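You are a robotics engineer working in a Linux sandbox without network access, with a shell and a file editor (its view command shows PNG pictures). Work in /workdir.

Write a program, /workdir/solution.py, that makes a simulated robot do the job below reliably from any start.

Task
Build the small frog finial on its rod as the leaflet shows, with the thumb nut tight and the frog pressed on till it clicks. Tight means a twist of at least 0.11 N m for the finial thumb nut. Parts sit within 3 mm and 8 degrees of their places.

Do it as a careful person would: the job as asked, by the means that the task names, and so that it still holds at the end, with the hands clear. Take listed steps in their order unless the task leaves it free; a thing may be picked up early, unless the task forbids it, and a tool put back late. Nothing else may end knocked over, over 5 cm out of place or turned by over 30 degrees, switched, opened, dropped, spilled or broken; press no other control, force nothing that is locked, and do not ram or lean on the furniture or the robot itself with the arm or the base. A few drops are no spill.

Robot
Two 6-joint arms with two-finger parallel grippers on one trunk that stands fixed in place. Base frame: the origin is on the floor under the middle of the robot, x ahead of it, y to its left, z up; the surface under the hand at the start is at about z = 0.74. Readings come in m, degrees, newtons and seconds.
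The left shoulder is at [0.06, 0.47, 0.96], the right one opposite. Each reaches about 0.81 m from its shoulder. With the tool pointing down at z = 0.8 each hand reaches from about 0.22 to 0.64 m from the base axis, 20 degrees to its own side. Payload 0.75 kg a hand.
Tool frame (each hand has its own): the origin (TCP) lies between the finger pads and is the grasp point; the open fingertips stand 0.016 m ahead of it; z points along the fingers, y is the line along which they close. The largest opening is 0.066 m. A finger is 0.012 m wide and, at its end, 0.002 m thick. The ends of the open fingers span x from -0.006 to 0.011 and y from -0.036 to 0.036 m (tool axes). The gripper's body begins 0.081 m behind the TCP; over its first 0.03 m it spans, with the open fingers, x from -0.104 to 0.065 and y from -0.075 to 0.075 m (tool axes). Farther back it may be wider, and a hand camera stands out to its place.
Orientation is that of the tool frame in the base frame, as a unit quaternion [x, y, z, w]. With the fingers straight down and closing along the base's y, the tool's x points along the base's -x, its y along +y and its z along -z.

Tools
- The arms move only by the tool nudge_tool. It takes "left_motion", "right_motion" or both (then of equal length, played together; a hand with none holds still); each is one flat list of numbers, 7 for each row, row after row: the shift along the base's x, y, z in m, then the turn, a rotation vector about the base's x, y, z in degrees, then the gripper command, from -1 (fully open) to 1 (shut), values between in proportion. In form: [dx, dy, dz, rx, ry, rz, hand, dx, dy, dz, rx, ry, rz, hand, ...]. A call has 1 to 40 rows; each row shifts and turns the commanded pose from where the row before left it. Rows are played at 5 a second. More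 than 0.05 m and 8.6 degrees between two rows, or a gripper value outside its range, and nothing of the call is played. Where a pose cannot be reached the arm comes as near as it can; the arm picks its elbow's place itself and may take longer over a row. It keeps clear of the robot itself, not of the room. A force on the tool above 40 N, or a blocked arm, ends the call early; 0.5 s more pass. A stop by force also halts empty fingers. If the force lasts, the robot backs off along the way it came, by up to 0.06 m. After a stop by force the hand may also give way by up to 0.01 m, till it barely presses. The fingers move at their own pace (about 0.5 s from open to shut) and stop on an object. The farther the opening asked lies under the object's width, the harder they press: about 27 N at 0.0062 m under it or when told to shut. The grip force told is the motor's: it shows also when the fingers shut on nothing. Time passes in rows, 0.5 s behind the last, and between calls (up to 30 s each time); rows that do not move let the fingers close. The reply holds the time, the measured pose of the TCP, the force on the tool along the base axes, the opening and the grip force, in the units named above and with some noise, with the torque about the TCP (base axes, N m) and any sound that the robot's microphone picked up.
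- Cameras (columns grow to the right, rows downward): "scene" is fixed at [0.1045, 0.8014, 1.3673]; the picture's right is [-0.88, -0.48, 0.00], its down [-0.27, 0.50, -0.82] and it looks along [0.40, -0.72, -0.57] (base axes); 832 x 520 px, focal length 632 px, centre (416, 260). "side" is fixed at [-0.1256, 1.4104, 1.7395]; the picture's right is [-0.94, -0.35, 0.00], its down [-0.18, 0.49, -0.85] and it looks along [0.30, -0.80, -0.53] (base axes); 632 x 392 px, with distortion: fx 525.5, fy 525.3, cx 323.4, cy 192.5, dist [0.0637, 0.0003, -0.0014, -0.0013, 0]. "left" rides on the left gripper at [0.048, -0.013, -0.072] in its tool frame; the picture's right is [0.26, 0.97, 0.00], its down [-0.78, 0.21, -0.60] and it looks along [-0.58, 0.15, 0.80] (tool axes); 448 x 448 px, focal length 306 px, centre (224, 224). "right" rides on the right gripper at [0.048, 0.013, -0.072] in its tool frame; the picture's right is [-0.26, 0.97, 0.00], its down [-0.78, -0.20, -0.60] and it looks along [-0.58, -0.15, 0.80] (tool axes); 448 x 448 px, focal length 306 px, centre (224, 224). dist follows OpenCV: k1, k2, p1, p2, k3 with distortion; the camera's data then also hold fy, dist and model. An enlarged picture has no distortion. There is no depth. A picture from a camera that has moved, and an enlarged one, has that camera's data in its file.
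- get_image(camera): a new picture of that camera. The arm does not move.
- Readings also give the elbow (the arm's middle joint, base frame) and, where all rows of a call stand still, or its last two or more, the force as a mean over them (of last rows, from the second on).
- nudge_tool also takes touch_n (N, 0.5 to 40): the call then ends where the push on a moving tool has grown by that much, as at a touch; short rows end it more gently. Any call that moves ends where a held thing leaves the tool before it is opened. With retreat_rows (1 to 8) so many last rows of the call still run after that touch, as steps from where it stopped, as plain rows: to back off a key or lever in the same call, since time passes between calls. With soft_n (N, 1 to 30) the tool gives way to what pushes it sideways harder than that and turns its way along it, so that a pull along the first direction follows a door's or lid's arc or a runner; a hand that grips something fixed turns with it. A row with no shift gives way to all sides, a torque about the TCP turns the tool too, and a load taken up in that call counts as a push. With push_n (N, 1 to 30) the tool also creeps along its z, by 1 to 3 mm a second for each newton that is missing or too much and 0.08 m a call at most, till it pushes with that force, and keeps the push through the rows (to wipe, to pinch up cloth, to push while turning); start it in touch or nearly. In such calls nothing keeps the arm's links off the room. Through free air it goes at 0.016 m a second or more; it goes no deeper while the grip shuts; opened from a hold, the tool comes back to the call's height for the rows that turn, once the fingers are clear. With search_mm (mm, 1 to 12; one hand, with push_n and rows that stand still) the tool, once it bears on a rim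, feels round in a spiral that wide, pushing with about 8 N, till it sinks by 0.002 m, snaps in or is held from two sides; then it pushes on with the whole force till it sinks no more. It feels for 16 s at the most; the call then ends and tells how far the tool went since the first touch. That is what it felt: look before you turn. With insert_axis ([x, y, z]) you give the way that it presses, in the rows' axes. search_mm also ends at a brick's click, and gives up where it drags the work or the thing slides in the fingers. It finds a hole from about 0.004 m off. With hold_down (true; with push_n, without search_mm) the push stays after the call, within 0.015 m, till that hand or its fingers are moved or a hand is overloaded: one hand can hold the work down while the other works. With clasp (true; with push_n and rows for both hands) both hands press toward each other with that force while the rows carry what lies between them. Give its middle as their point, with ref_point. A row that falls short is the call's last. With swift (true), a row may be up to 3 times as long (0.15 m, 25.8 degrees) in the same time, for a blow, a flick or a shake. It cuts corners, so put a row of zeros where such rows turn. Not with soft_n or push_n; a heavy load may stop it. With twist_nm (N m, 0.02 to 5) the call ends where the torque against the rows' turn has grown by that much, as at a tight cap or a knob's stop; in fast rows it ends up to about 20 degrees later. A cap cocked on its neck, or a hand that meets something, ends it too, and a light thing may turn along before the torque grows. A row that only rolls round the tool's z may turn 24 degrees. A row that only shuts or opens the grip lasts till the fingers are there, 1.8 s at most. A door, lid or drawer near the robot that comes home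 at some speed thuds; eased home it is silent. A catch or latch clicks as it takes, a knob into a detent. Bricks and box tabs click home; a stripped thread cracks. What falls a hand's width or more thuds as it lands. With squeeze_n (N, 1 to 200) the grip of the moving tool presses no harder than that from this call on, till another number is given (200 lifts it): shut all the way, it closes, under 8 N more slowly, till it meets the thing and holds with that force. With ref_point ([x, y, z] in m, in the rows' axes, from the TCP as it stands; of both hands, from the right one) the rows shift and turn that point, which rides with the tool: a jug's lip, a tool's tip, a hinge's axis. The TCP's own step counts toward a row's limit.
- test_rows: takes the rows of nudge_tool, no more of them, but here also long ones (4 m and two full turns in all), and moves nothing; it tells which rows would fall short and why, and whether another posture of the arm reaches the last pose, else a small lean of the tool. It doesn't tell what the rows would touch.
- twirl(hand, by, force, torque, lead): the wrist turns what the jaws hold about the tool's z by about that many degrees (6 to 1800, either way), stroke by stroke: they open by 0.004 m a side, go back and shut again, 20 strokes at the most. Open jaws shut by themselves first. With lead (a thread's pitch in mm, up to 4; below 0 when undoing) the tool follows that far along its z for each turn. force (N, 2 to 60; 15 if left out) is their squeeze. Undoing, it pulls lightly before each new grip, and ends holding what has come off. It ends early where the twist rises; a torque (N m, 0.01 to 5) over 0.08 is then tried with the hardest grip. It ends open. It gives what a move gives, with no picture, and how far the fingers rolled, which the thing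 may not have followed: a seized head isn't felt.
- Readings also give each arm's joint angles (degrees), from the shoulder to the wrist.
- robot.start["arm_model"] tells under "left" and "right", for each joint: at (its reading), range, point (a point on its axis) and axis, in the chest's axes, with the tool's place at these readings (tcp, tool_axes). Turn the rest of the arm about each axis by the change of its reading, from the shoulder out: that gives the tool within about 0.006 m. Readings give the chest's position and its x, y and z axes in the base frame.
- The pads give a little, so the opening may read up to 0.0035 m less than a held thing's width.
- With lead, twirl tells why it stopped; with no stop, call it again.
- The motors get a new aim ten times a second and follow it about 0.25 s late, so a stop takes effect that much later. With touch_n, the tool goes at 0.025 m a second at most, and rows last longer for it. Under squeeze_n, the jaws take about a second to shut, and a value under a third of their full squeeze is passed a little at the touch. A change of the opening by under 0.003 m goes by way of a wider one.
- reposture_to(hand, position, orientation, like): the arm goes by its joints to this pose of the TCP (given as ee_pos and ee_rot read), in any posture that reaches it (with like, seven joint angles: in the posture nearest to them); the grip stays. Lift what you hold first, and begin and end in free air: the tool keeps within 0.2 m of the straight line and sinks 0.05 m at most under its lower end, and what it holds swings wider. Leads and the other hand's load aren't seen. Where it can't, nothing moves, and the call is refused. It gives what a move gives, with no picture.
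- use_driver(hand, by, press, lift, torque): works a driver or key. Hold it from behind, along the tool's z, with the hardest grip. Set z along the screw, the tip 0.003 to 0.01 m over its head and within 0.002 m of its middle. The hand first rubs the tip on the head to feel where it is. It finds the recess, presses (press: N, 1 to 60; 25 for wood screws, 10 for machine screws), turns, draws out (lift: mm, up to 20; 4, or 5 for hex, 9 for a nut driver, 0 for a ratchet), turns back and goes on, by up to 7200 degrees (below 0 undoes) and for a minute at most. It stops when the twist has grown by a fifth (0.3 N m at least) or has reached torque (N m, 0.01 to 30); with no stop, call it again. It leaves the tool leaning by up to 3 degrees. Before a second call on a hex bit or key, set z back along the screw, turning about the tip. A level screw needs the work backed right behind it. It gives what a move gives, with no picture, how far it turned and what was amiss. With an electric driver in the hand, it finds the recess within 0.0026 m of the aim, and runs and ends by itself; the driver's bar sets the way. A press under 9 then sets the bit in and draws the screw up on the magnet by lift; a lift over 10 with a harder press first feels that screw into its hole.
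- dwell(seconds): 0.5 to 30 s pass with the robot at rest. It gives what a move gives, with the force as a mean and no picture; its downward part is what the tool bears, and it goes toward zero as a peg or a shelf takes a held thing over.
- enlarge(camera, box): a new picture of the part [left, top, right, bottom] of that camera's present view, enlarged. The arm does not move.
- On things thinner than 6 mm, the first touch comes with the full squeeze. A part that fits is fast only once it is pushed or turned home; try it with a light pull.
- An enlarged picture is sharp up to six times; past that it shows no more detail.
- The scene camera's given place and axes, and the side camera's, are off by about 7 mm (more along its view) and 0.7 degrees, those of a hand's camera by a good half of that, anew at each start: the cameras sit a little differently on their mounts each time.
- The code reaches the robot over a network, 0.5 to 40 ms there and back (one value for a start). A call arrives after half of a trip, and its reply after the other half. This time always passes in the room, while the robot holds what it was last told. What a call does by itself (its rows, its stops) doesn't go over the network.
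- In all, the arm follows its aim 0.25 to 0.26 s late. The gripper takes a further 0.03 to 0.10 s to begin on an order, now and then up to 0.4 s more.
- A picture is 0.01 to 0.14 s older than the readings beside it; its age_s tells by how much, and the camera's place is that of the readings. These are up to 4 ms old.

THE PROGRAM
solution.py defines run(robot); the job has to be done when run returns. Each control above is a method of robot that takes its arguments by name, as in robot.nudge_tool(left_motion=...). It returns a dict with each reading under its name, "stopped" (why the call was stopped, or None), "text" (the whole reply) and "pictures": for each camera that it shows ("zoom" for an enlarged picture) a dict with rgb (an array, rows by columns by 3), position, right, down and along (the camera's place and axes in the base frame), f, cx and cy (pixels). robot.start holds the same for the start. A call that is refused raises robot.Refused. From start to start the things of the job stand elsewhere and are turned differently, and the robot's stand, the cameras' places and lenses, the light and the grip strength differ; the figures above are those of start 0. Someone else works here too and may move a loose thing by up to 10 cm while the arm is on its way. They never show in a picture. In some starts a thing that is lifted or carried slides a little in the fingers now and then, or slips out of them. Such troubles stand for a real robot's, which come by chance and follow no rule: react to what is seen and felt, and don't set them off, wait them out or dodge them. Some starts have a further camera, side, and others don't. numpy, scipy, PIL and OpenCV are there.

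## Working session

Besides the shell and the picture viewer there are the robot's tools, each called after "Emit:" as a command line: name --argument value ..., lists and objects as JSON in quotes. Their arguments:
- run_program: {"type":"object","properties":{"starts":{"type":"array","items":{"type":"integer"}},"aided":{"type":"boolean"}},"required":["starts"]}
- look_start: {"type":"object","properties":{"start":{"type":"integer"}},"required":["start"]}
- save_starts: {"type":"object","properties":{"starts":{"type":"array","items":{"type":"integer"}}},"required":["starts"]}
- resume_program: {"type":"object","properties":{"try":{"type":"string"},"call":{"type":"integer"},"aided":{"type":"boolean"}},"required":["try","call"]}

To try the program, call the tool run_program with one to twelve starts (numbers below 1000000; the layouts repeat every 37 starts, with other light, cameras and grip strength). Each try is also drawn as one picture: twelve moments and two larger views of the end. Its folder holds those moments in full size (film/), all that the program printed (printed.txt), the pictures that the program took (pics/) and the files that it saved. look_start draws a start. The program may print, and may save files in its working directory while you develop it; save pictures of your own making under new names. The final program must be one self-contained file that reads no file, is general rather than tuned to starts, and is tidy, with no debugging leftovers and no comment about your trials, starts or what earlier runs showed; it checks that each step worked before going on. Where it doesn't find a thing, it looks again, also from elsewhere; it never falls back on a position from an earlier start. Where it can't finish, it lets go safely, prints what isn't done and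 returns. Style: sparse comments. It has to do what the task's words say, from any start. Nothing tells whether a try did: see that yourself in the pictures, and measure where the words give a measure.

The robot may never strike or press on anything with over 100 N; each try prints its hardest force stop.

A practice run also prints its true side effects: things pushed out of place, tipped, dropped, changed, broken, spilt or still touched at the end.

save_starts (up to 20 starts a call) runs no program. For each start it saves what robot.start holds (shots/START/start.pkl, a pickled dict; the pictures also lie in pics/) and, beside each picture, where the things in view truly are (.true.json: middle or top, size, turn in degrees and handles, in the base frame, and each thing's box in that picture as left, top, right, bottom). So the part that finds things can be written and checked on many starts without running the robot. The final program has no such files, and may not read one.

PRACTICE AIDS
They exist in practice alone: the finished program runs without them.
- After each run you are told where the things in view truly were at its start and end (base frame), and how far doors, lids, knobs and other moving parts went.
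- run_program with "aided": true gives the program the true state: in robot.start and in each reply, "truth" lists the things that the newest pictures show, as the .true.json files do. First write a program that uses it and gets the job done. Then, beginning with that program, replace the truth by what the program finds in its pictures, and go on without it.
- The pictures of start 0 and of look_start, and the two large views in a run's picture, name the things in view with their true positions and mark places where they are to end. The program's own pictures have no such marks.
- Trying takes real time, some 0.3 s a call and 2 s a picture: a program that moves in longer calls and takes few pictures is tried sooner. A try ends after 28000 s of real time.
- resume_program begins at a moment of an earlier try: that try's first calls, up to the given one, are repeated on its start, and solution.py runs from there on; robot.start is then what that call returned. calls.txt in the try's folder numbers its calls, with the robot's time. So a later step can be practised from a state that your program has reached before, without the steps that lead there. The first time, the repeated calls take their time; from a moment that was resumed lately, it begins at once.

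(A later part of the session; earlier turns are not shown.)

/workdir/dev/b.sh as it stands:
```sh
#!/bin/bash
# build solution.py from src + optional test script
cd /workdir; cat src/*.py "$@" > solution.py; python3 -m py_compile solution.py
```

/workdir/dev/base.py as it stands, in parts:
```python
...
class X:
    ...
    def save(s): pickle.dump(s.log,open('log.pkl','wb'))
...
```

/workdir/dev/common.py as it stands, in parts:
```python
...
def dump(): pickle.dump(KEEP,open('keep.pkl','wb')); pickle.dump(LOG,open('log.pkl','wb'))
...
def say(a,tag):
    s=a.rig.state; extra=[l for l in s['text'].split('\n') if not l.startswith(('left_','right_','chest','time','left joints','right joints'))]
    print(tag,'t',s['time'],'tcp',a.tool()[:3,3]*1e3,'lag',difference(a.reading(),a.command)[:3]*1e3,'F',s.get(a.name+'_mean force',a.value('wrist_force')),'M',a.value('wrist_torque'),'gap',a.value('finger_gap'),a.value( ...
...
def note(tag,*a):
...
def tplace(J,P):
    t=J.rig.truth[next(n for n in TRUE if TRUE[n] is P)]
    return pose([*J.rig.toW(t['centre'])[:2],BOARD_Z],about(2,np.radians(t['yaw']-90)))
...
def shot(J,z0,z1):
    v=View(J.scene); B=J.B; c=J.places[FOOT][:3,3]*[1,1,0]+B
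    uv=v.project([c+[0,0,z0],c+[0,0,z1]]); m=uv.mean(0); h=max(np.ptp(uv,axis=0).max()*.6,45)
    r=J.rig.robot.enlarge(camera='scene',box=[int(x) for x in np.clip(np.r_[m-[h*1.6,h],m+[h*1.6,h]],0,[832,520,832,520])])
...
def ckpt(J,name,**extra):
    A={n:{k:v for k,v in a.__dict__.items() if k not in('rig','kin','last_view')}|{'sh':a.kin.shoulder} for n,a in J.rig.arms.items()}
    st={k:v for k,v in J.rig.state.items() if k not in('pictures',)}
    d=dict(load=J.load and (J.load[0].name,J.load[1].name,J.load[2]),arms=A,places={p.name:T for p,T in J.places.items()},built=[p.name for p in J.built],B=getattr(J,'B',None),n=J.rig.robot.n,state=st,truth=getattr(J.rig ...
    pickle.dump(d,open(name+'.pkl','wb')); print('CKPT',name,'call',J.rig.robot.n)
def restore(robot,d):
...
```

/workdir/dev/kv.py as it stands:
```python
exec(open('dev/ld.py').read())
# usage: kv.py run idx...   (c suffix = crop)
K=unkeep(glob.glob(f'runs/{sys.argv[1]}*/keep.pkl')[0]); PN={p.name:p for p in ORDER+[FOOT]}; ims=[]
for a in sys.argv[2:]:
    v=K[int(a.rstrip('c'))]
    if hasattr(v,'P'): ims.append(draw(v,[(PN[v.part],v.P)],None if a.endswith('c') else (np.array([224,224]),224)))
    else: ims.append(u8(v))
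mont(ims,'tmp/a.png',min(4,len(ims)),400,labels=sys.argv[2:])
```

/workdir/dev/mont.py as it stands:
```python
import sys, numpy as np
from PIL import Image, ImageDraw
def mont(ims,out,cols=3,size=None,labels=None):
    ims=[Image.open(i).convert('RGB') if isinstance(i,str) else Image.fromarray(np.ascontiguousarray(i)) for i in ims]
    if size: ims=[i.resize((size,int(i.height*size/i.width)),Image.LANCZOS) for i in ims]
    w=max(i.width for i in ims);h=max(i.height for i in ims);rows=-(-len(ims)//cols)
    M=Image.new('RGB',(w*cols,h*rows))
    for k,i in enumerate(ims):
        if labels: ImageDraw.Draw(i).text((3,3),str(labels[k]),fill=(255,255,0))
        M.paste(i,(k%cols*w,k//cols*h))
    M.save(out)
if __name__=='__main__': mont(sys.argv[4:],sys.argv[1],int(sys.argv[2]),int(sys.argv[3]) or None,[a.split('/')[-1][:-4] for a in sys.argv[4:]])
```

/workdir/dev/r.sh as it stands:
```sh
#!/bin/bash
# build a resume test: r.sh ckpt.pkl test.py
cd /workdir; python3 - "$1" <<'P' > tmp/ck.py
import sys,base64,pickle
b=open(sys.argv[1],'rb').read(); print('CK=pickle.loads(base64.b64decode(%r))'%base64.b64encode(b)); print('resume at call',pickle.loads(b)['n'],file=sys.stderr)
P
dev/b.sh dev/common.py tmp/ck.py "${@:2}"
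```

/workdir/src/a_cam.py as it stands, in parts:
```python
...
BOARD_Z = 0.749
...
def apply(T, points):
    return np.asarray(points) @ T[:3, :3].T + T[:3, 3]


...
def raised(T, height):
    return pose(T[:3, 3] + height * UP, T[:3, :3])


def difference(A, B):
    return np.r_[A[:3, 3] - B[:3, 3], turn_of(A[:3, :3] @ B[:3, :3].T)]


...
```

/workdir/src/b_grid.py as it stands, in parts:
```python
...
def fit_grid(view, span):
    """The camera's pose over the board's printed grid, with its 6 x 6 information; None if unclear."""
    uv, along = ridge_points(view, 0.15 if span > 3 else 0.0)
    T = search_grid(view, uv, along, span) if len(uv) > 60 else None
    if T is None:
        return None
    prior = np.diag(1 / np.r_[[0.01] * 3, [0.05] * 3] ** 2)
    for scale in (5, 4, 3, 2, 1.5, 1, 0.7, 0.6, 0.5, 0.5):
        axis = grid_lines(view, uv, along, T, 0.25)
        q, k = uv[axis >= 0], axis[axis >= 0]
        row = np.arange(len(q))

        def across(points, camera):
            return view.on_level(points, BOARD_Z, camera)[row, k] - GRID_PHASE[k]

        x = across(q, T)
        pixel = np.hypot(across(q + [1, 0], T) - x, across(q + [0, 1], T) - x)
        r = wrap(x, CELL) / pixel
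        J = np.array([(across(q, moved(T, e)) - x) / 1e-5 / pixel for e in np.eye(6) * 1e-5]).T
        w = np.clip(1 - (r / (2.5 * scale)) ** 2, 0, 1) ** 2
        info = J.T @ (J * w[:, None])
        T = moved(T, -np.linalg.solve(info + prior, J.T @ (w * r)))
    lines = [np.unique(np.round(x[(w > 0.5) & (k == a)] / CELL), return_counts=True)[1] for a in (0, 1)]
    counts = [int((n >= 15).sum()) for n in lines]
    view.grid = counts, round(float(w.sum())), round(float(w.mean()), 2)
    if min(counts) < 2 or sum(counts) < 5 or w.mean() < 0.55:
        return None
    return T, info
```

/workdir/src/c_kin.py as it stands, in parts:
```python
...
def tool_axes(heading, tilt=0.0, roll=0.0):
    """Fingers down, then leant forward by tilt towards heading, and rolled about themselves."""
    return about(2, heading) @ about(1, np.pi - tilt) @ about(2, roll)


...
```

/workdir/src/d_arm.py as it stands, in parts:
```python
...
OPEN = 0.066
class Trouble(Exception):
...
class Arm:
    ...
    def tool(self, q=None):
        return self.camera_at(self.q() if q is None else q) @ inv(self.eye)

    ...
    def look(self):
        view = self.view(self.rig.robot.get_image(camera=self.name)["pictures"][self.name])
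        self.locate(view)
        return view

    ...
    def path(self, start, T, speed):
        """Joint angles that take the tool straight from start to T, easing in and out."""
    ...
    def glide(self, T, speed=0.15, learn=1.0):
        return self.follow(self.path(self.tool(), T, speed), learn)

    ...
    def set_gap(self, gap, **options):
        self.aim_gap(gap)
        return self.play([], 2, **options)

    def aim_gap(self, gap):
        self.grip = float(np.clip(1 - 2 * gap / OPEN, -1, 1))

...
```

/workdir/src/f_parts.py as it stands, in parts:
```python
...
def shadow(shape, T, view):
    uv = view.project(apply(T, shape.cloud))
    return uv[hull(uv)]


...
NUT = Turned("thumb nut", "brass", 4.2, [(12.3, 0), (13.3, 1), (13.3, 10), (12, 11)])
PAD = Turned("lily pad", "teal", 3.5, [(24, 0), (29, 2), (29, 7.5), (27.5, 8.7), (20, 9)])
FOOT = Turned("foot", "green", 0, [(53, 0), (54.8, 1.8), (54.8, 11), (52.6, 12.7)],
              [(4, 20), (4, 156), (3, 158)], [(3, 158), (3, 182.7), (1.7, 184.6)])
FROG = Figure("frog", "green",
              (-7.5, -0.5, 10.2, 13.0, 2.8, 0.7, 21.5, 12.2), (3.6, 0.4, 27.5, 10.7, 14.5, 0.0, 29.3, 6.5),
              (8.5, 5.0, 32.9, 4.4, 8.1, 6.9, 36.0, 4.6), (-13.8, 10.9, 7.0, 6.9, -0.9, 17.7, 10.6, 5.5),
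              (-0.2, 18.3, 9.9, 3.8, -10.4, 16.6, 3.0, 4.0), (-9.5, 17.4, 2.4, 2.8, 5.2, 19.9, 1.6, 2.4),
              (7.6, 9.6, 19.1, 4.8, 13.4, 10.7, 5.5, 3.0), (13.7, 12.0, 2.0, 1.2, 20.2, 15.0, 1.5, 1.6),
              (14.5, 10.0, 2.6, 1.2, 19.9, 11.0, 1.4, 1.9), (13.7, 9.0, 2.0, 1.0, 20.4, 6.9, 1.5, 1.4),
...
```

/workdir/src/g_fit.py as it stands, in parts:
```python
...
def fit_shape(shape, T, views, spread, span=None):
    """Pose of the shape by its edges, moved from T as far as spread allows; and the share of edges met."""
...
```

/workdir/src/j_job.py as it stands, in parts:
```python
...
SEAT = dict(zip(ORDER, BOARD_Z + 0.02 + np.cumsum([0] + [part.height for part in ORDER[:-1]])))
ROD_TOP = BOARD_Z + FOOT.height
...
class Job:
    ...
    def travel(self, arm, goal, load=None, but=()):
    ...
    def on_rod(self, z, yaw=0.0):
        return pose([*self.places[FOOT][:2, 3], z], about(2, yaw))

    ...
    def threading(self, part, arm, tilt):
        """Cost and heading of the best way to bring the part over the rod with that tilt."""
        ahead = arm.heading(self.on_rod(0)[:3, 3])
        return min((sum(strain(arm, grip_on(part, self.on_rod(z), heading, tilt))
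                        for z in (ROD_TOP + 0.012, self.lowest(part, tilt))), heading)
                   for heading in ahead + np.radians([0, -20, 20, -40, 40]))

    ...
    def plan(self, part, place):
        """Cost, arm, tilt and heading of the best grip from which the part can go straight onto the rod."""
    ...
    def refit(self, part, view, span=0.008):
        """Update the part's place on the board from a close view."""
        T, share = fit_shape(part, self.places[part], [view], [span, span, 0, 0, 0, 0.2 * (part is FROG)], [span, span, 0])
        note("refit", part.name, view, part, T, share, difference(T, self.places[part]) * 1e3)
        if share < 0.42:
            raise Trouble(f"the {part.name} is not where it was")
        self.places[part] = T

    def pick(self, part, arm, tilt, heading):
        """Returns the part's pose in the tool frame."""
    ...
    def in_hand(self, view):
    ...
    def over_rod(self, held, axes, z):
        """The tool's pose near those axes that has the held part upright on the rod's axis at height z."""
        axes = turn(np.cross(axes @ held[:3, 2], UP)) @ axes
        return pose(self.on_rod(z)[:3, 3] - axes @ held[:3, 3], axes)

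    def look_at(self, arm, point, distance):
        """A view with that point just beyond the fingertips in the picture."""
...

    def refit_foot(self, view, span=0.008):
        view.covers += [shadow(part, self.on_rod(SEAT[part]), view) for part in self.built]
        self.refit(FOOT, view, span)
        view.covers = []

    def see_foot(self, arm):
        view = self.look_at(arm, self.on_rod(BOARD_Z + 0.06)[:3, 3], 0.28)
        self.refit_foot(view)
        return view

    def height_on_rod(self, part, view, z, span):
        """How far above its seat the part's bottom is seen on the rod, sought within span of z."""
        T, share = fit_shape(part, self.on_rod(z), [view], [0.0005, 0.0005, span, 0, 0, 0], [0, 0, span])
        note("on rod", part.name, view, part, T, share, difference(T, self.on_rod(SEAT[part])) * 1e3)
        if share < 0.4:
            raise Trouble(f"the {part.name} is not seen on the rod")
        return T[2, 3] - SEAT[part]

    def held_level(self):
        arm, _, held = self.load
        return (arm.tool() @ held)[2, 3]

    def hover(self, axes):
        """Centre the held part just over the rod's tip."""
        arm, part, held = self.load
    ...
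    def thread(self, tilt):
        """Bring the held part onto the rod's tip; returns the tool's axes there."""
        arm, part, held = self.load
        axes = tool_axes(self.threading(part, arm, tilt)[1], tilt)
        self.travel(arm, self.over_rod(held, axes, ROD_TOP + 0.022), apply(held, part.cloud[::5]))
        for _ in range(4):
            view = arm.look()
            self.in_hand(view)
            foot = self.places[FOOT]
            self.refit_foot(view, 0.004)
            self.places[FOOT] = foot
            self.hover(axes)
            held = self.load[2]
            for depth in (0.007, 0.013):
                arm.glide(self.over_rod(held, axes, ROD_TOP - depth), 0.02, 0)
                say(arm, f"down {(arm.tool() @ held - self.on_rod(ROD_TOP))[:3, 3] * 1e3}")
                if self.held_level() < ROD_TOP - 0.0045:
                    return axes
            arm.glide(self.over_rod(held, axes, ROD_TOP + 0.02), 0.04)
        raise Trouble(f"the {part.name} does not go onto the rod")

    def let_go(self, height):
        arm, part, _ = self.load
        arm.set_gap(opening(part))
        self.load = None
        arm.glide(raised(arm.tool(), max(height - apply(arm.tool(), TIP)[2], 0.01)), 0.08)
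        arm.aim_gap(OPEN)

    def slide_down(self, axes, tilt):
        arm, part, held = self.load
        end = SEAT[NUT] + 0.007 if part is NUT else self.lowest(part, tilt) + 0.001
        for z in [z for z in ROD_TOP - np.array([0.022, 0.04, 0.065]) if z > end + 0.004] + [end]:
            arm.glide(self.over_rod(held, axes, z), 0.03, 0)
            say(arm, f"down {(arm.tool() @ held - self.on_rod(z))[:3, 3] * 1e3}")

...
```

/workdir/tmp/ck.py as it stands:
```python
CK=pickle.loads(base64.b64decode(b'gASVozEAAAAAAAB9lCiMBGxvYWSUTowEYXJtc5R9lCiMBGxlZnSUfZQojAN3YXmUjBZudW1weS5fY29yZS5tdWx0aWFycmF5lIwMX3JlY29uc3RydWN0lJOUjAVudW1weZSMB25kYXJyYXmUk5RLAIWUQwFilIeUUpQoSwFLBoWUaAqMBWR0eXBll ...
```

```bash
cd /workdir; cat > tmp/t13.py <<'E'
def get(J,P):
    for k in range(3):
        c,a,tilt,h=J.plan(P,J.places[P]); print('==',P.name,a.name,np.degrees(tilt),c)
        try: J.pick(P,a,tilt,h); return a,tilt
        except Trouble as e:
            print('TROUBLE',e); a.set_gap(OPEN); a.look(); J.places[P]=tplace(J,P)
def run(robot):
  J,X=restore(robot,CK); a=J.rig.arms[X['arm']]
  try:
    a.glide(raised(a.tool(),.05),.06); a.aim_gap(OPEN)
    f=J.places[FOOT]; v=J.see_foot(a); J.height_on_rod(NUT,v,SEAT[NUT],.004)
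    P=PAD; a,tilt=get(J,P)
    axes=J.thread(tilt); J.slide_down(axes,tilt); J.let_go(ROD_TOP+.015); J.built.append(P)
    v=J.see_foot(a); rise=J.height_on_rod(P,v,SEAT[P],.008)
    a,tilt=get(J,FROG); held=J.load[2]
    axes=tool_axes(J.threading(FROG,a,tilt)[1],tilt)
    J.travel(a,J.over_rod(held,axes,ROD_TOP+.022),apply(held,FROG.cloud[::5])); J.in_hand(a.look()); J.hover(axes); held=J.load[2]
    ckpt(J,'hover',axes=axes,tilt=tilt); shot(J,.88,.98)
    for d in (3,6,9,12,15,20,25,30,35,40):
        a.glide(J.over_rod(held,axes,J.held_level()-.004) if 0 else J.over_rod(held,axes,ROD_TOP-d/1e3),.02,0)
        say(a,f'down {d} {(a.tool()@held-J.on_rod(ROD_TOP))[:3,3]*1e3}')
        if J.rig.clicks: break
    shot(J,.88,.98); J.in_hand(a.look()); J.let_go(ROD_TOP+.05); shot(J,.88,.98)
  finally: dump()
E
dev/r.sh runs/030_start8/tight.pkl tmp/t13.py
```

```text
resume at call 825
```

Emit:
resume_program --try "030_start8" --call 825 --aided true

```text
start 8: the program crashed; ended at 1039 s after 20 calls; force stops 0; side effects: finial pad is still touched; picture: runs/031_start8/film.png
truly, at the start (base frame, m): weighted finial foot middle [0.54, -0.017, 0.841], turned -106.0 degrees; plinth disc middle [0.344, -0.016, 0.755], turned -41.0 degrees; waisted spool middle [0.445, 0.097, 0.764], turned 154.0 degrees; bead ring middle [0.52, 0.299, 0.754], turned -79.0 degrees; flared cup middle [0.318, -0.133, 0.757], turned -1.0 degrees; finial ball middle [0.539, 0.205, 0.774], turned 15.0 degrees; neck collar middle [0.607, -0.207, 0.756], turned 26.0 degrees; lily pad middle [0.373, 0.311, 0.753], turned 103.0 degrees; finial thumb nut middle [0.3, 0.207, 0.754], turned -41.0 degrees; little frog middle [0.459, -0.206, 0.768], turned 37.0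 degrees; finial project board middle [0.459, -0.011, 0.744], turned -91.0 degrees
truly, at the end (base frame, m): weighted finial foot middle [0.544, -0.018, 0.841], turned -115.0 degrees; plinth disc middle [0.544, -0.018, 0.775], turned -38.0 degrees; waisted spool middle [0.544, -0.019, 0.796], turned 131.0 degrees; bead ring middle [0.544, -0.019, 0.816], turned -13.0 degrees; flared cup middle [0.544, -0.018, 0.829], turned -177.0 degrees; finial ball middle [0.544, -0.019, 0.862], turned -50.0 degrees; neck collar middle [0.544, -0.018, 0.894], turned 19.0 degrees; lily pad middle [0.542, -0.018, 0.959], turned -45.0 degrees; finial thumb nut middle [0.544, -0.018, 0.906], turned 108.0 degrees; little frog middle [0.46, -0.205, 0.768], turned 37.0 degrees; finial project board middle [0.46, -0.01, 0.744], turned -91.0 degrees; finial leaflet middle [0.778, -0.019, 0.873], turned -93.0 degrees
refit foot [0 fix [ 0.1 -0.8  0. ]] 0.7703 [ 1.05  0.61 -0.    0.    0.   -0.  ]
on rod thumb nut [1 fix [ 0.1 -0.8  0. ]] 0.8365 [-0.17  0.06 -0.45  0.   -0.    0.  ]
== lily pad left 35.0 2.677725734255272
refit lily pad [2 NOFIX [0. 0. 0.]] 0.8673 [-4.72 -1.12 -0.   -0.   -0.    0.  ]
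refit lily pad [3 NOFIX [0. 0. 0.]] 0.5808 [-0.1   0.15 -0.   -0.   -0.   -0.  ]
gripped [ 0.8  -0.77  0.87] 0.0544
solution.py:186: RuntimeWarning: divide by zero encountered in divide
  r = wrap(x, CELL) / pixel
solution.py:187: RuntimeWarning: invalid value encountered in divide
  J = np.array([(across(q, moved(T, e)) - x) / 1e-5 / pixel for e in np.eye(6) * 1e-5]).T
solution.py:187: RuntimeWarning: divide by zero encountered in divide
  J = np.array([(across(q, moved(T, e)) - x) / 1e-5 / pixel for e in np.eye(6) * 1e-5]).T
solution.py:189: RuntimeWarning: invalid value encountered in multiply
  info = J.T @ (J * w[:, None])
solution.py:190: RuntimeWarning: invalid value encountered in multiply
  T = moved(T, -np.linalg.solve(info + prior, J.T @ (w * r)))
solution.py:193: RuntimeWarning: Mean of empty slice.
  view.grid = counts, round(float(w.sum())), round(float(w.mean()), 2)
  ret = ret.dtype.type(ret / rcount)
in hand lily pad [4 NOFIX [0. 0. 0.]] 0.9289 [ -1.27   3.35  -0.13   7.45 -21.57  -0.23]
in hand lily pad [5 fix [-0.7  0.3  1.6]] 0.8847 [-0.04  0.01 -0.08 -1.15  0.89 -0.22]
refit foot [6 fix [-0.7  0.3  1.6]] 0.0 [0. 0. 0. 0. 0. 0.]
Traceback (most recent call last):
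  File "solution.py", line 1255, in run
    axes=J.thread(tilt); J.slide_down(axes,tilt); J.let_go(ROD_TOP+.015); J.built.append(P)
  File "solution.py", line 1016, in thread
    self.refit_foot(view, 0.004)
    ~~~~~~~~~~~~~~~^^^^^^^^^^^^^
  File "solution.py", line 975, in refit_foot
    self.refit(FOOT, view, span)
    ~~~~~~~~~~^^^^^^^^^^^^^^^^^^
  File "solution.py", line 917, in refit
    raise Trouble(f"the {part.name} is not where it was")
<run_path>.Trouble: the foot is not where it was
```

```bash
cd /workdir; cut -c1-300 runs/031_start8/printed.txt | sed 's/  */ /g' | head -60; ls runs/031_start8/pics | tail -8
```

```text
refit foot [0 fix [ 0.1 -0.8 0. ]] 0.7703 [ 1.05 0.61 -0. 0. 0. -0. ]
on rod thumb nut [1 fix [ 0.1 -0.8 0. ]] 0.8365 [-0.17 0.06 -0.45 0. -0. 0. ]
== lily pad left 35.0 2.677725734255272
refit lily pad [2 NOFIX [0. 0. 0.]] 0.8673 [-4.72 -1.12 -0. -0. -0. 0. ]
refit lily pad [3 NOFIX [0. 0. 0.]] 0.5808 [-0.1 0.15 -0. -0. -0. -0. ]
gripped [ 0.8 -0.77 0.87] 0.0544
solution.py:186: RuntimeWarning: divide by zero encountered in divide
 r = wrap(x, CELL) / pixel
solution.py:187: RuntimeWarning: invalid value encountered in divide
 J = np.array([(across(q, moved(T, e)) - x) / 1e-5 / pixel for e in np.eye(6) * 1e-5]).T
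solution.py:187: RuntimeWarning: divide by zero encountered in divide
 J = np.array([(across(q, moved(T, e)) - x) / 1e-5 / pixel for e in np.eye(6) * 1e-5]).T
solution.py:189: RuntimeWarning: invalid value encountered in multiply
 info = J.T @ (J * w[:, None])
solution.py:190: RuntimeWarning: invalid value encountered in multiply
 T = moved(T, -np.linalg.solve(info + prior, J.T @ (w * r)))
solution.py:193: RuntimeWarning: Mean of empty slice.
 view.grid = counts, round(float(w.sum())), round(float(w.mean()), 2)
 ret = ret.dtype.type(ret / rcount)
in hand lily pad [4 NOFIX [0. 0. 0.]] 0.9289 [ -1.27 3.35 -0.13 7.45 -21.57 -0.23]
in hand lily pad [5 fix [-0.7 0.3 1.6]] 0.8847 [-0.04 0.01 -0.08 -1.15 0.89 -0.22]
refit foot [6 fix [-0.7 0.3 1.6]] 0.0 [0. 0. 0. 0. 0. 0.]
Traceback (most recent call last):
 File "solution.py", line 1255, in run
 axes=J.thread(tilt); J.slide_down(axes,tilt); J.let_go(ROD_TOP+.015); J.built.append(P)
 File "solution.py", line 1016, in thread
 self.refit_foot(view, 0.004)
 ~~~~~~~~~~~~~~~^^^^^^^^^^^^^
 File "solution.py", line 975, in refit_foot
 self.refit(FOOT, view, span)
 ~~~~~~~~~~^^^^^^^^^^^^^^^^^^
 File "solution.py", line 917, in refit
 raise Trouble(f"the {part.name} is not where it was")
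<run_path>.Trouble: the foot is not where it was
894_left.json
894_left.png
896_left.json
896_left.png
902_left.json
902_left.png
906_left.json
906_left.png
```

```bash
cd /workdir; python3 dev/kv.py 031 2 3 4 5
```

```text
(no output)
```

View /workdir/tmp/a.png

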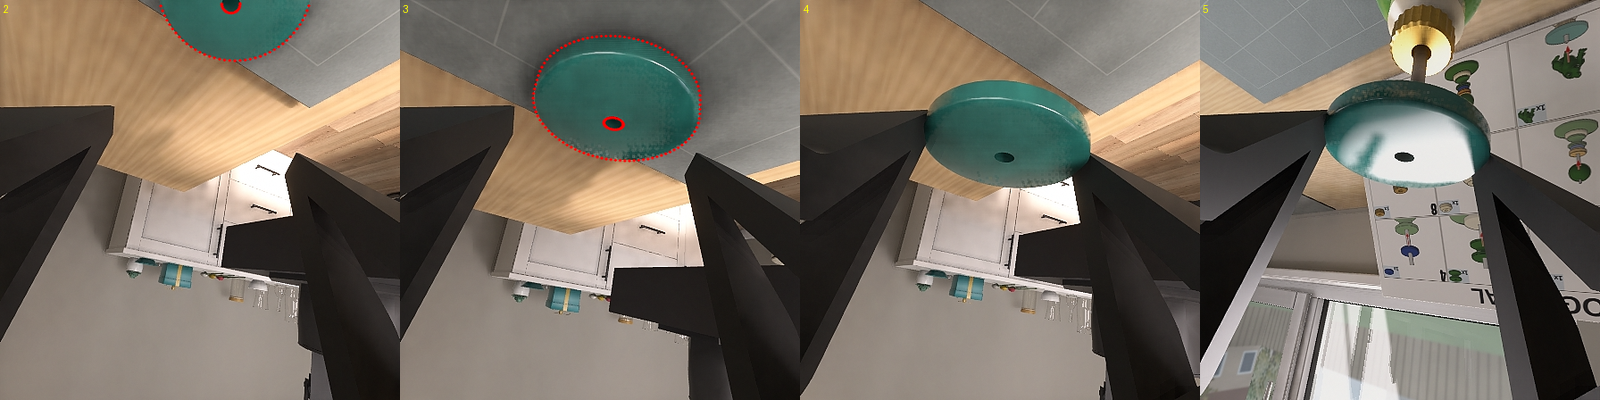

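```bash
cd /workdir; python3 - <<'E'
p='src/b_grid.py'; s=open(p).read()
s=s.replace('''        row = np.arange(len(q))
''','''        row = np.arange(len(q))
        if len(q) < 40:
            return None
''')
s=s.replace("across(q + [0, 1], T) - x)\n","across(q + [0, 1], T) - x) + 1e-9\n")
s=s.replace("    view.grid = counts, round(float(w.sum())), round(float(w.mean()), 2)\n","")
open(p,'w').write(s)
p='src/j_job.py'; s=open(p).read()
s=s.replace('''        T, share = fit_shape(part, self.places[part], [view], [span, span, 0, 0, 0, 0.2 * (part is FROG)], [span, span, 0])
''','''        level = 0 if view.fixed else 0.002
        T = raised(self.places[part], BOARD_Z - self.places[part][2, 3])
        T, share = fit_shape(part, T, [view], [span, span, level, 0, 0, 0.2 * (part is FROG)], [span, span, level])
''')
s=s.replace('''            foot = self.places[FOOT]
            self.refit_foot(view, 0.004)
            self.places[FOOT] = foot
''','''            self.check_rod(view)
''')
a=s.index("    def refit_foot("); b=s.index("    def height_on_rod(")
s=s[:a]+'''    def see_foot(self, arm):
        view = self.look_at(arm, self.on_rod(BOARD_Z + 0.06)[:3, 3], 0.28)
        view.covers = [shadow(part, self.on_rod(SEAT[part]), view) for part in self.built]
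        self.refit(FOOT, view)
        view.covers = []
        return view

    def check_rod(self, view):
        """Whatever shows of the finial past the held part has to be where it was."""
        for part in self.built[::-1] + [FOOT]:
            T = self.on_rod(SEAT.get(part, BOARD_Z))
            T, share = fit_shape(part, T, [view], [0.001, 0.001, 0, 0, 0, 0], [0.003, 0.003, 0])
            note("rod", part.name, share, difference(T, self.on_rod(SEAT.get(part, BOARD_Z))) * 1e3)
            if share > 0.42:
                return
            view.covers.append(shadow(part, T, view))
        raise Trouble("the foot is not where it was")

'''+s[b:]
open(p,'w').write(s)
E
dev/r.sh runs/030_start8/tight.pkl tmp/t13.py
```

```text
resume at call 825
```

Emit:
resume_program --try "030_start8" --call 825 --aided true

```text
start 8: the program crashed; ended at 1121 s after 76 calls; force stops 0; side effects: finial frog is still touched; picture: runs/032_start8/film.png
truly, at the start (base frame, m): weighted finial foot middle [0.54, -0.017, 0.841], turned -106.0 degrees; plinth disc middle [0.344, -0.016, 0.755], turned -41.0 degrees; waisted spool middle [0.445, 0.097, 0.764], turned 154.0 degrees; bead ring middle [0.52, 0.299, 0.754], turned -79.0 degrees; flared cup middle [0.318, -0.133, 0.757], turned -1.0 degrees; finial ball middle [0.539, 0.205, 0.774], turned 15.0 degrees; neck collar middle [0.607, -0.207, 0.756], turned 26.0 degrees; lily pad middle [0.373, 0.311, 0.753], turned 103.0 degrees; finial thumb nut middle [0.3, 0.207, 0.754], turned -41.0 degrees; little frog middle [0.459, -0.206, 0.768], turned 37.0 degrees; finial project board middle [0.459, -0.011, 0.744], turned -91.0 degrees
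truly, at the end (base frame, m): weighted finial foot middle [0.547, -0.017, 0.842], turned -114.0 degrees; plinth disc middle [0.546, -0.018, 0.776], turned -37.0 degrees; waisted spool middle [0.546, -0.018, 0.797], turned 131.0 degrees; bead ring middle [0.546, -0.018, 0.817], turned -12.0 degrees; flared cup middle [0.546, -0.017, 0.83], turned -176.0 degrees; finial ball middle [0.546, -0.017, 0.862], turned -49.0 degrees; neck collar middle [0.547, -0.016, 0.894], turned 20.0 degrees; lily pad middle [0.547, -0.017, 0.917], turned -50.0 degrees; little frog middle [0.547, -0.016, 0.942], turned -46.0 degrees; finial project board middle [0.46, -0.01, 0.744], turned -91.0 degrees; finial leaflet middle [0.778, -0.019, 0.873], turned -93.0 degrees
]] 0.5383 [-0.04  0.11 -0.1   0.03 -8.79  5.16]
   hover [-0.35  0.44  7.48]
CKPT hover call 888
down 3 [-0.7   0.24 -2.79] t 1105.6 tcp [ 82.92  -6.28 950.79] lag [-1.08 -0.83 -0.83] F [-3.6, -2.5, 2.8] M [-0.06, 0.02, -0.01] gap 0.0443 26.2 None []
down 6 [-0.26  0.45 -4.09] t 1106.8 tcp [ 83.33  -6.08 949.48] lag [-0.65 -0.66  0.87] F [2.2, 1.5, 1.4] M [-0.12, 0.07, -0.02] gap 0.0443 26.0 None []
down 9 [-0.06  0.55 -6.29] t 1107.9 tcp [ 83.53  -5.98 947.28] lag [-0.43 -0.58  1.67] F [-0.2, 0.7, 1.6] M [-0.07, 0.1, 0.01] gap 0.0443 25.5 None []
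down 12 [ -0.24   0.27 -10.57] t 1109.2 tcp [ 83.45  -6.28 943.01] lag [-0.51 -0.9   0.37] F [-1.0, 0.4, 3.9] M [-0.01, 0.14, 0.02] gap 0.0443 26.0 None []
      play r 3 1.1 [-0.19 -0.13  1.77] [0.64 0.71 0.07] q [43.2 46.  46.8  0.3 55.1  4.2] cmd [43.5 46.  47.1 -1.  54.7  4.7] ['heard: snap'] None
down 15 [  0.12   1.16 -12.16] t 1110.3 tcp [ 83.76  -5.49 941.41] lag [-0.19 -0.13  1.77] F [0.8, -0.5, 10.6] M [0.06, 0.24, 0.04] gap 0.0443 26.1 None ['heard: snap']
down 20 [  0.62   1.56 -12.16] t 1111.7 tcp [ 84.17  -5.21 941.4 ] lag [0.25 0.13 6.78] F [-0.3, 0.2, 12.6] M [0.0, 0.3, 0.02] gap 0.0443 25.8 None []
down 25 [  1.45   2.18 -12.26] t 1113.4 tcp [ 84.8   -4.75 941.27] lag [ 0.58  0.92 11.67] F [-1.0, -0.4, 13.7] M [0.06, 0.32, 0.02] gap 0.0443 25.9 None []
down 30 [  2.05   2.85 -12.26] t 1115.5 tcp [ 85.3   -4.17 941.25] lag [ 1.12  1.47 16.67] F [-4.6, -3.8, 12.8] M [0.23, 0.18, 0.02] gap 0.0443 26.0 None []
down 35 [  3.16   3.33 -12.07] t 1118.1 tcp [ 86.22  -3.79 941.43] lag [ 2.06  1.83 21.88] F [-1.7, -0.3, 17.4] M [0.04, 0.25, -0.03] gap 0.0443 26.2 None []
down 40 [  3.45   2.98 -12.37] t 1120.8 tcp [ 86.36  -4.23 941.1 ] lag [ 2.2   1.39 26.58] F [-1.4, -3.2, 18.0] M [-0.06, 0.17, -0.01] gap 0.0443 25.9 None []
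in hand frog [17 fix [-0.8 -0.5 -0.5]] 0.4067 [ 0.22 -0.4   2.27 -0.13 11.66 -2.71]
Traceback (most recent call last):
  File "solution.py", line 1274, in run
    shot(J,.88,.98); J.in_hand(a.look()); J.let_go(ROD_TOP+.05); shot(J,.88,.98)
                     ~~~~~~~~~^^^^^^^^^^
  File "solution.py", line 954, in in_hand
    raise Trouble(f"the {part.name} is not seen in the hand as it was gripped")
<run_path>.Trouble: the frog is not seen in the hand as it was gripped
```

```bash
cd /workdir; cut -c1-300 runs/032_start8/printed.txt | sed 's/  */ /g' | head -60; ls runs/032_start8/pics | grep png | tail -8
```

```text
refit foot [0 fix [ 0.2 -0.5 0. ]] 0.7994 [ 1.08 0.61 0. 0. 0. -0. ]
on rod thumb nut [1 fix [ 0.2 -0.5 0. ]] 0.8351 [-0.22 0.06 -0.5 0. -0. 0. ]
== lily pad left 35.0 2.678978123321876
refit lily pad [2 NOFIX [0. 0. 0.]] 0.8871 [-4.85 -0.49 -0.68 0. -0. 0. ]
refit lily pad [3 NOFIX [0. 0. 0.]] 0.873 [-0.24 0.29 -0.12 -0. -0. 0. ]
gripped [ 0.42 -0.87 0.25] 0.0553
in hand lily pad [4 NOFIX [0. 0. 0.]] 0.9002 [-0.26 -0.03 0.11 1.74 0.16 0.88]
in hand lily pad [5 fix [-0.4 0.3 1. ]] 0.8935 [-0.15 0.09 0.01 -1.65 1.39 -0.19]
rod thumb nut 0.6679 [-0.45 0.4 0. -0. -0. -0. ]
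in hand lily pad [6 fix [-0. -0.3 0.8]] 0.8747 [ 0.03 0.01 -0.03 0.96 -1.6 0.15]
 hover [-0.22 0.21 5.22]
down [ 0.01 -0.33 -10.5 ] t 1047.9 tcp [ 82.84 -3.91 940.96] lag [ -0.74 -0.39 -30.27] F [8.6, -6.8, 1.0] M [0.1, 0.05, -0.02] gap 0.0553 25.5 None []
down [-0.27 -0.45 -1.56] t 1049.2 tcp [ 82.56 -3.95 929.29] lag [ -1.23 0.04 -28.28] F [7.6, -7.6, 0.6] M [0.06, 0.07, 0.01] gap 0.0555 25.7 None []
refit foot [7 fix [-0.3 -0.5 -0.1]] 0.8605 [-0.2 0.05 0. 0. 0. -0. ]
on rod lily pad [8 fix [-0.3 -0.5 -0.1]] 0.7927 [-0.29 -0.66 -0.41 0. 0. 0. ]
== frog right 32.5 2.173446171723493
refit frog [9 fix [-1.9 0.1 0.3]] 0.6452 [ 3.15 0.59 -0. 0. -0. 16.7 ]
refit frog [10 fix [-0.4 0.1 0.3]] 0.596 [ 0.08 -0.05 -0. 0. 0. 0.36]
gripped [ 0.39 -0.42 1.01] 0.0443
in hand frog [11 fix [ 0.4 0.2 -0.3]] 0.4491 [ -0.08 1.28 0.36 5.23 -23.2 2.73]
TROUBLE the frog is not seen in the hand as it was gripped
== frog right 32.5 2.1369108219973527
refit frog [12 fix [ 0.2 -0.1 0.1]] 0.6809 [ 2.4 0.16 -0. 0. -0. 19.71]
refit frog [13 fix [0.1 0. 0.3]] 0.615 [ 0.06 0.08 -0. 0. 0. -3.86]
gripped [0.87 0.97 0.47] 0.0443
in hand frog [14 fix [ 0.1 0.1 -0.2]] 0.4547 [ 0.5 0.75 0.19 14.73 -18.37 -6.95]
in hand frog [15 fix [-0.3 -0.8 -0.4]] 0.4779 [-0.03 -0.08 0.15 -5.16 -2.06 6.54]
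in hand frog [16 fix [-0. -0.1 0. ]] 0.5383 [-0.04 0.11 -0.1 0.03 -8.79 5.16]
 hover [-0.35 0.44 7.48]
CKPT hover call 888
down 3 [-0.7 0.24 -2.79] t 1105.6 tcp [ 82.92 -6.28 950.79] lag [-1.08 -0.83 -0.83] F [-3.6, -2.5, 2.8] M [-0.06, 0.02, -0.01] gap 0.0443 26.2 None []
down 6 [-0.26 0.45 -4.09] t 1106.8 tcp [ 83.33 -6.08 949.48] lag [-0.65 -0.66 0.87] F [2.2, 1.5, 1.4] M [-0.12, 0.07, -0.02] gap 0.0443 26.0 None []
down 9 [-0.06 0.55 -6.29] t 1107.9 tcp [ 83.53 -5.98 947.28] lag [-0.43 -0.58 1.67] F [-0.2, 0.7, 1.6] M [-0.07, 0.1, 0.01] gap 0.0443 25.5 None []
down 12 [ -0.24 0.27 -10.57] t 1109.2 tcp [ 83.45 -6.28 943.01] lag [-0.51 -0.9 0.37] F [-1.0, 0.4, 3.9] M [-0.01, 0.14, 0.02] gap 0.0443 26.0 None []
 play r 3 1.1 [-0.19 -0.13 1.77] [0.64 0.71 0.07] q [43.2 46. 46.8 0.3 55.1 4.2] cmd [43.5 46. 47.1 -1. 54.7 4.7] ['heard: snap'] None
down 15 [ 0.12 1.16 -12.16] t 1110.3 tcp [ 83.76 -5.49 941.41] lag [-0.19 -0.13 1.77] F [0.8, -0.5, 10.6] M [0.06, 0.24, 0.04] gap 0.0443 26.1 None ['heard: snap']
down 20 [ 0.62 1.56 -12.16] t 1111.7 tcp [ 84.17 -5.21 941.4 ] lag [0.25 0.13 6.78] F [-0.3, 0.2, 12.6] M [0.0, 0.3, 0.02] gap 0.0443 25.8 None []
down 25 [ 1.45 2.18 -12.26] t 1113.4 tcp [ 84.8 -4.75 941.27] lag [ 0.58 0.92 11.67] F [-1.0, -0.4, 13.7] M [0.06, 0.32, 0.02] gap 0.0443 25.9 None []
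down 30 [ 2.05 2.85 -12.26] t 1115.5 tcp [ 85.3 -4.17 941.25] lag [ 1.12 1.47 16.67] F [-4.6, -3.8, 12.8] M [0.23, 0.18, 0.02] gap 0.0443 26.0 None []
down 35 [ 3.16 3.33 -12.07] t 1118.1 tcp [ 86.22 -3.79 941.43] lag [ 2.06 1.83 21.88] F [-1.7, -0.3, 17.4] M [0.04, 0.25, -0.03] gap 0.0443 26.2 None []
down 40 [ 3.45 2.98 -12.37] t 1120.8 tcp [ 86.36 -4.23 941.1 ] lag [ 2.2 1.39 26.58] F [-1.4, -3.2, 18.0] M [-0.06, 0.17, -0.01] gap 0.0443 25.9 None []
in hand frog [17 fix [-0.8 -0.5 -0.5]] 0.4067 [ 0.22 -0.4 2.27 -0.13 11.66 -2.71]
Traceback (most recent call last):
 File "solution.py", line 1274, in run
 shot(J,.88,.98); J.in_hand(a.look()); J.let_go(ROD_TOP+.05); shot(J,.88,.98)
 ~~~~~~~~~^^^^^^^^^^
 File "solution.py", line 954, in in_hand
 raise Trouble(f"the {part.name} is not seen in the hand as it was gripped")
<run_path>.Trouble: the frog is not seen in the hand as it was gripped
936_right.png
938_right.png
945_right.png
948_right.png
950_right.png
951_zoom.png
963_zoom.png
964_right.png
```

```bash
cd /workdir; python3 dev/kv.py 032 10c 11c 14c 16c 17c; python3 - <<'E'
import sys; sys.path.insert(0,'dev')
from mont import mont
import numpy as np
from PIL import Image
a=Image.open('tmp/a.png'); b=Image.open('runs/032_start8/pics/963_zoom.png').convert('RGB'); b=b.resize((640,400)); a.paste(b,(410,400)); a.save('tmp/a.png')
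E
```

```text
(no output)
```

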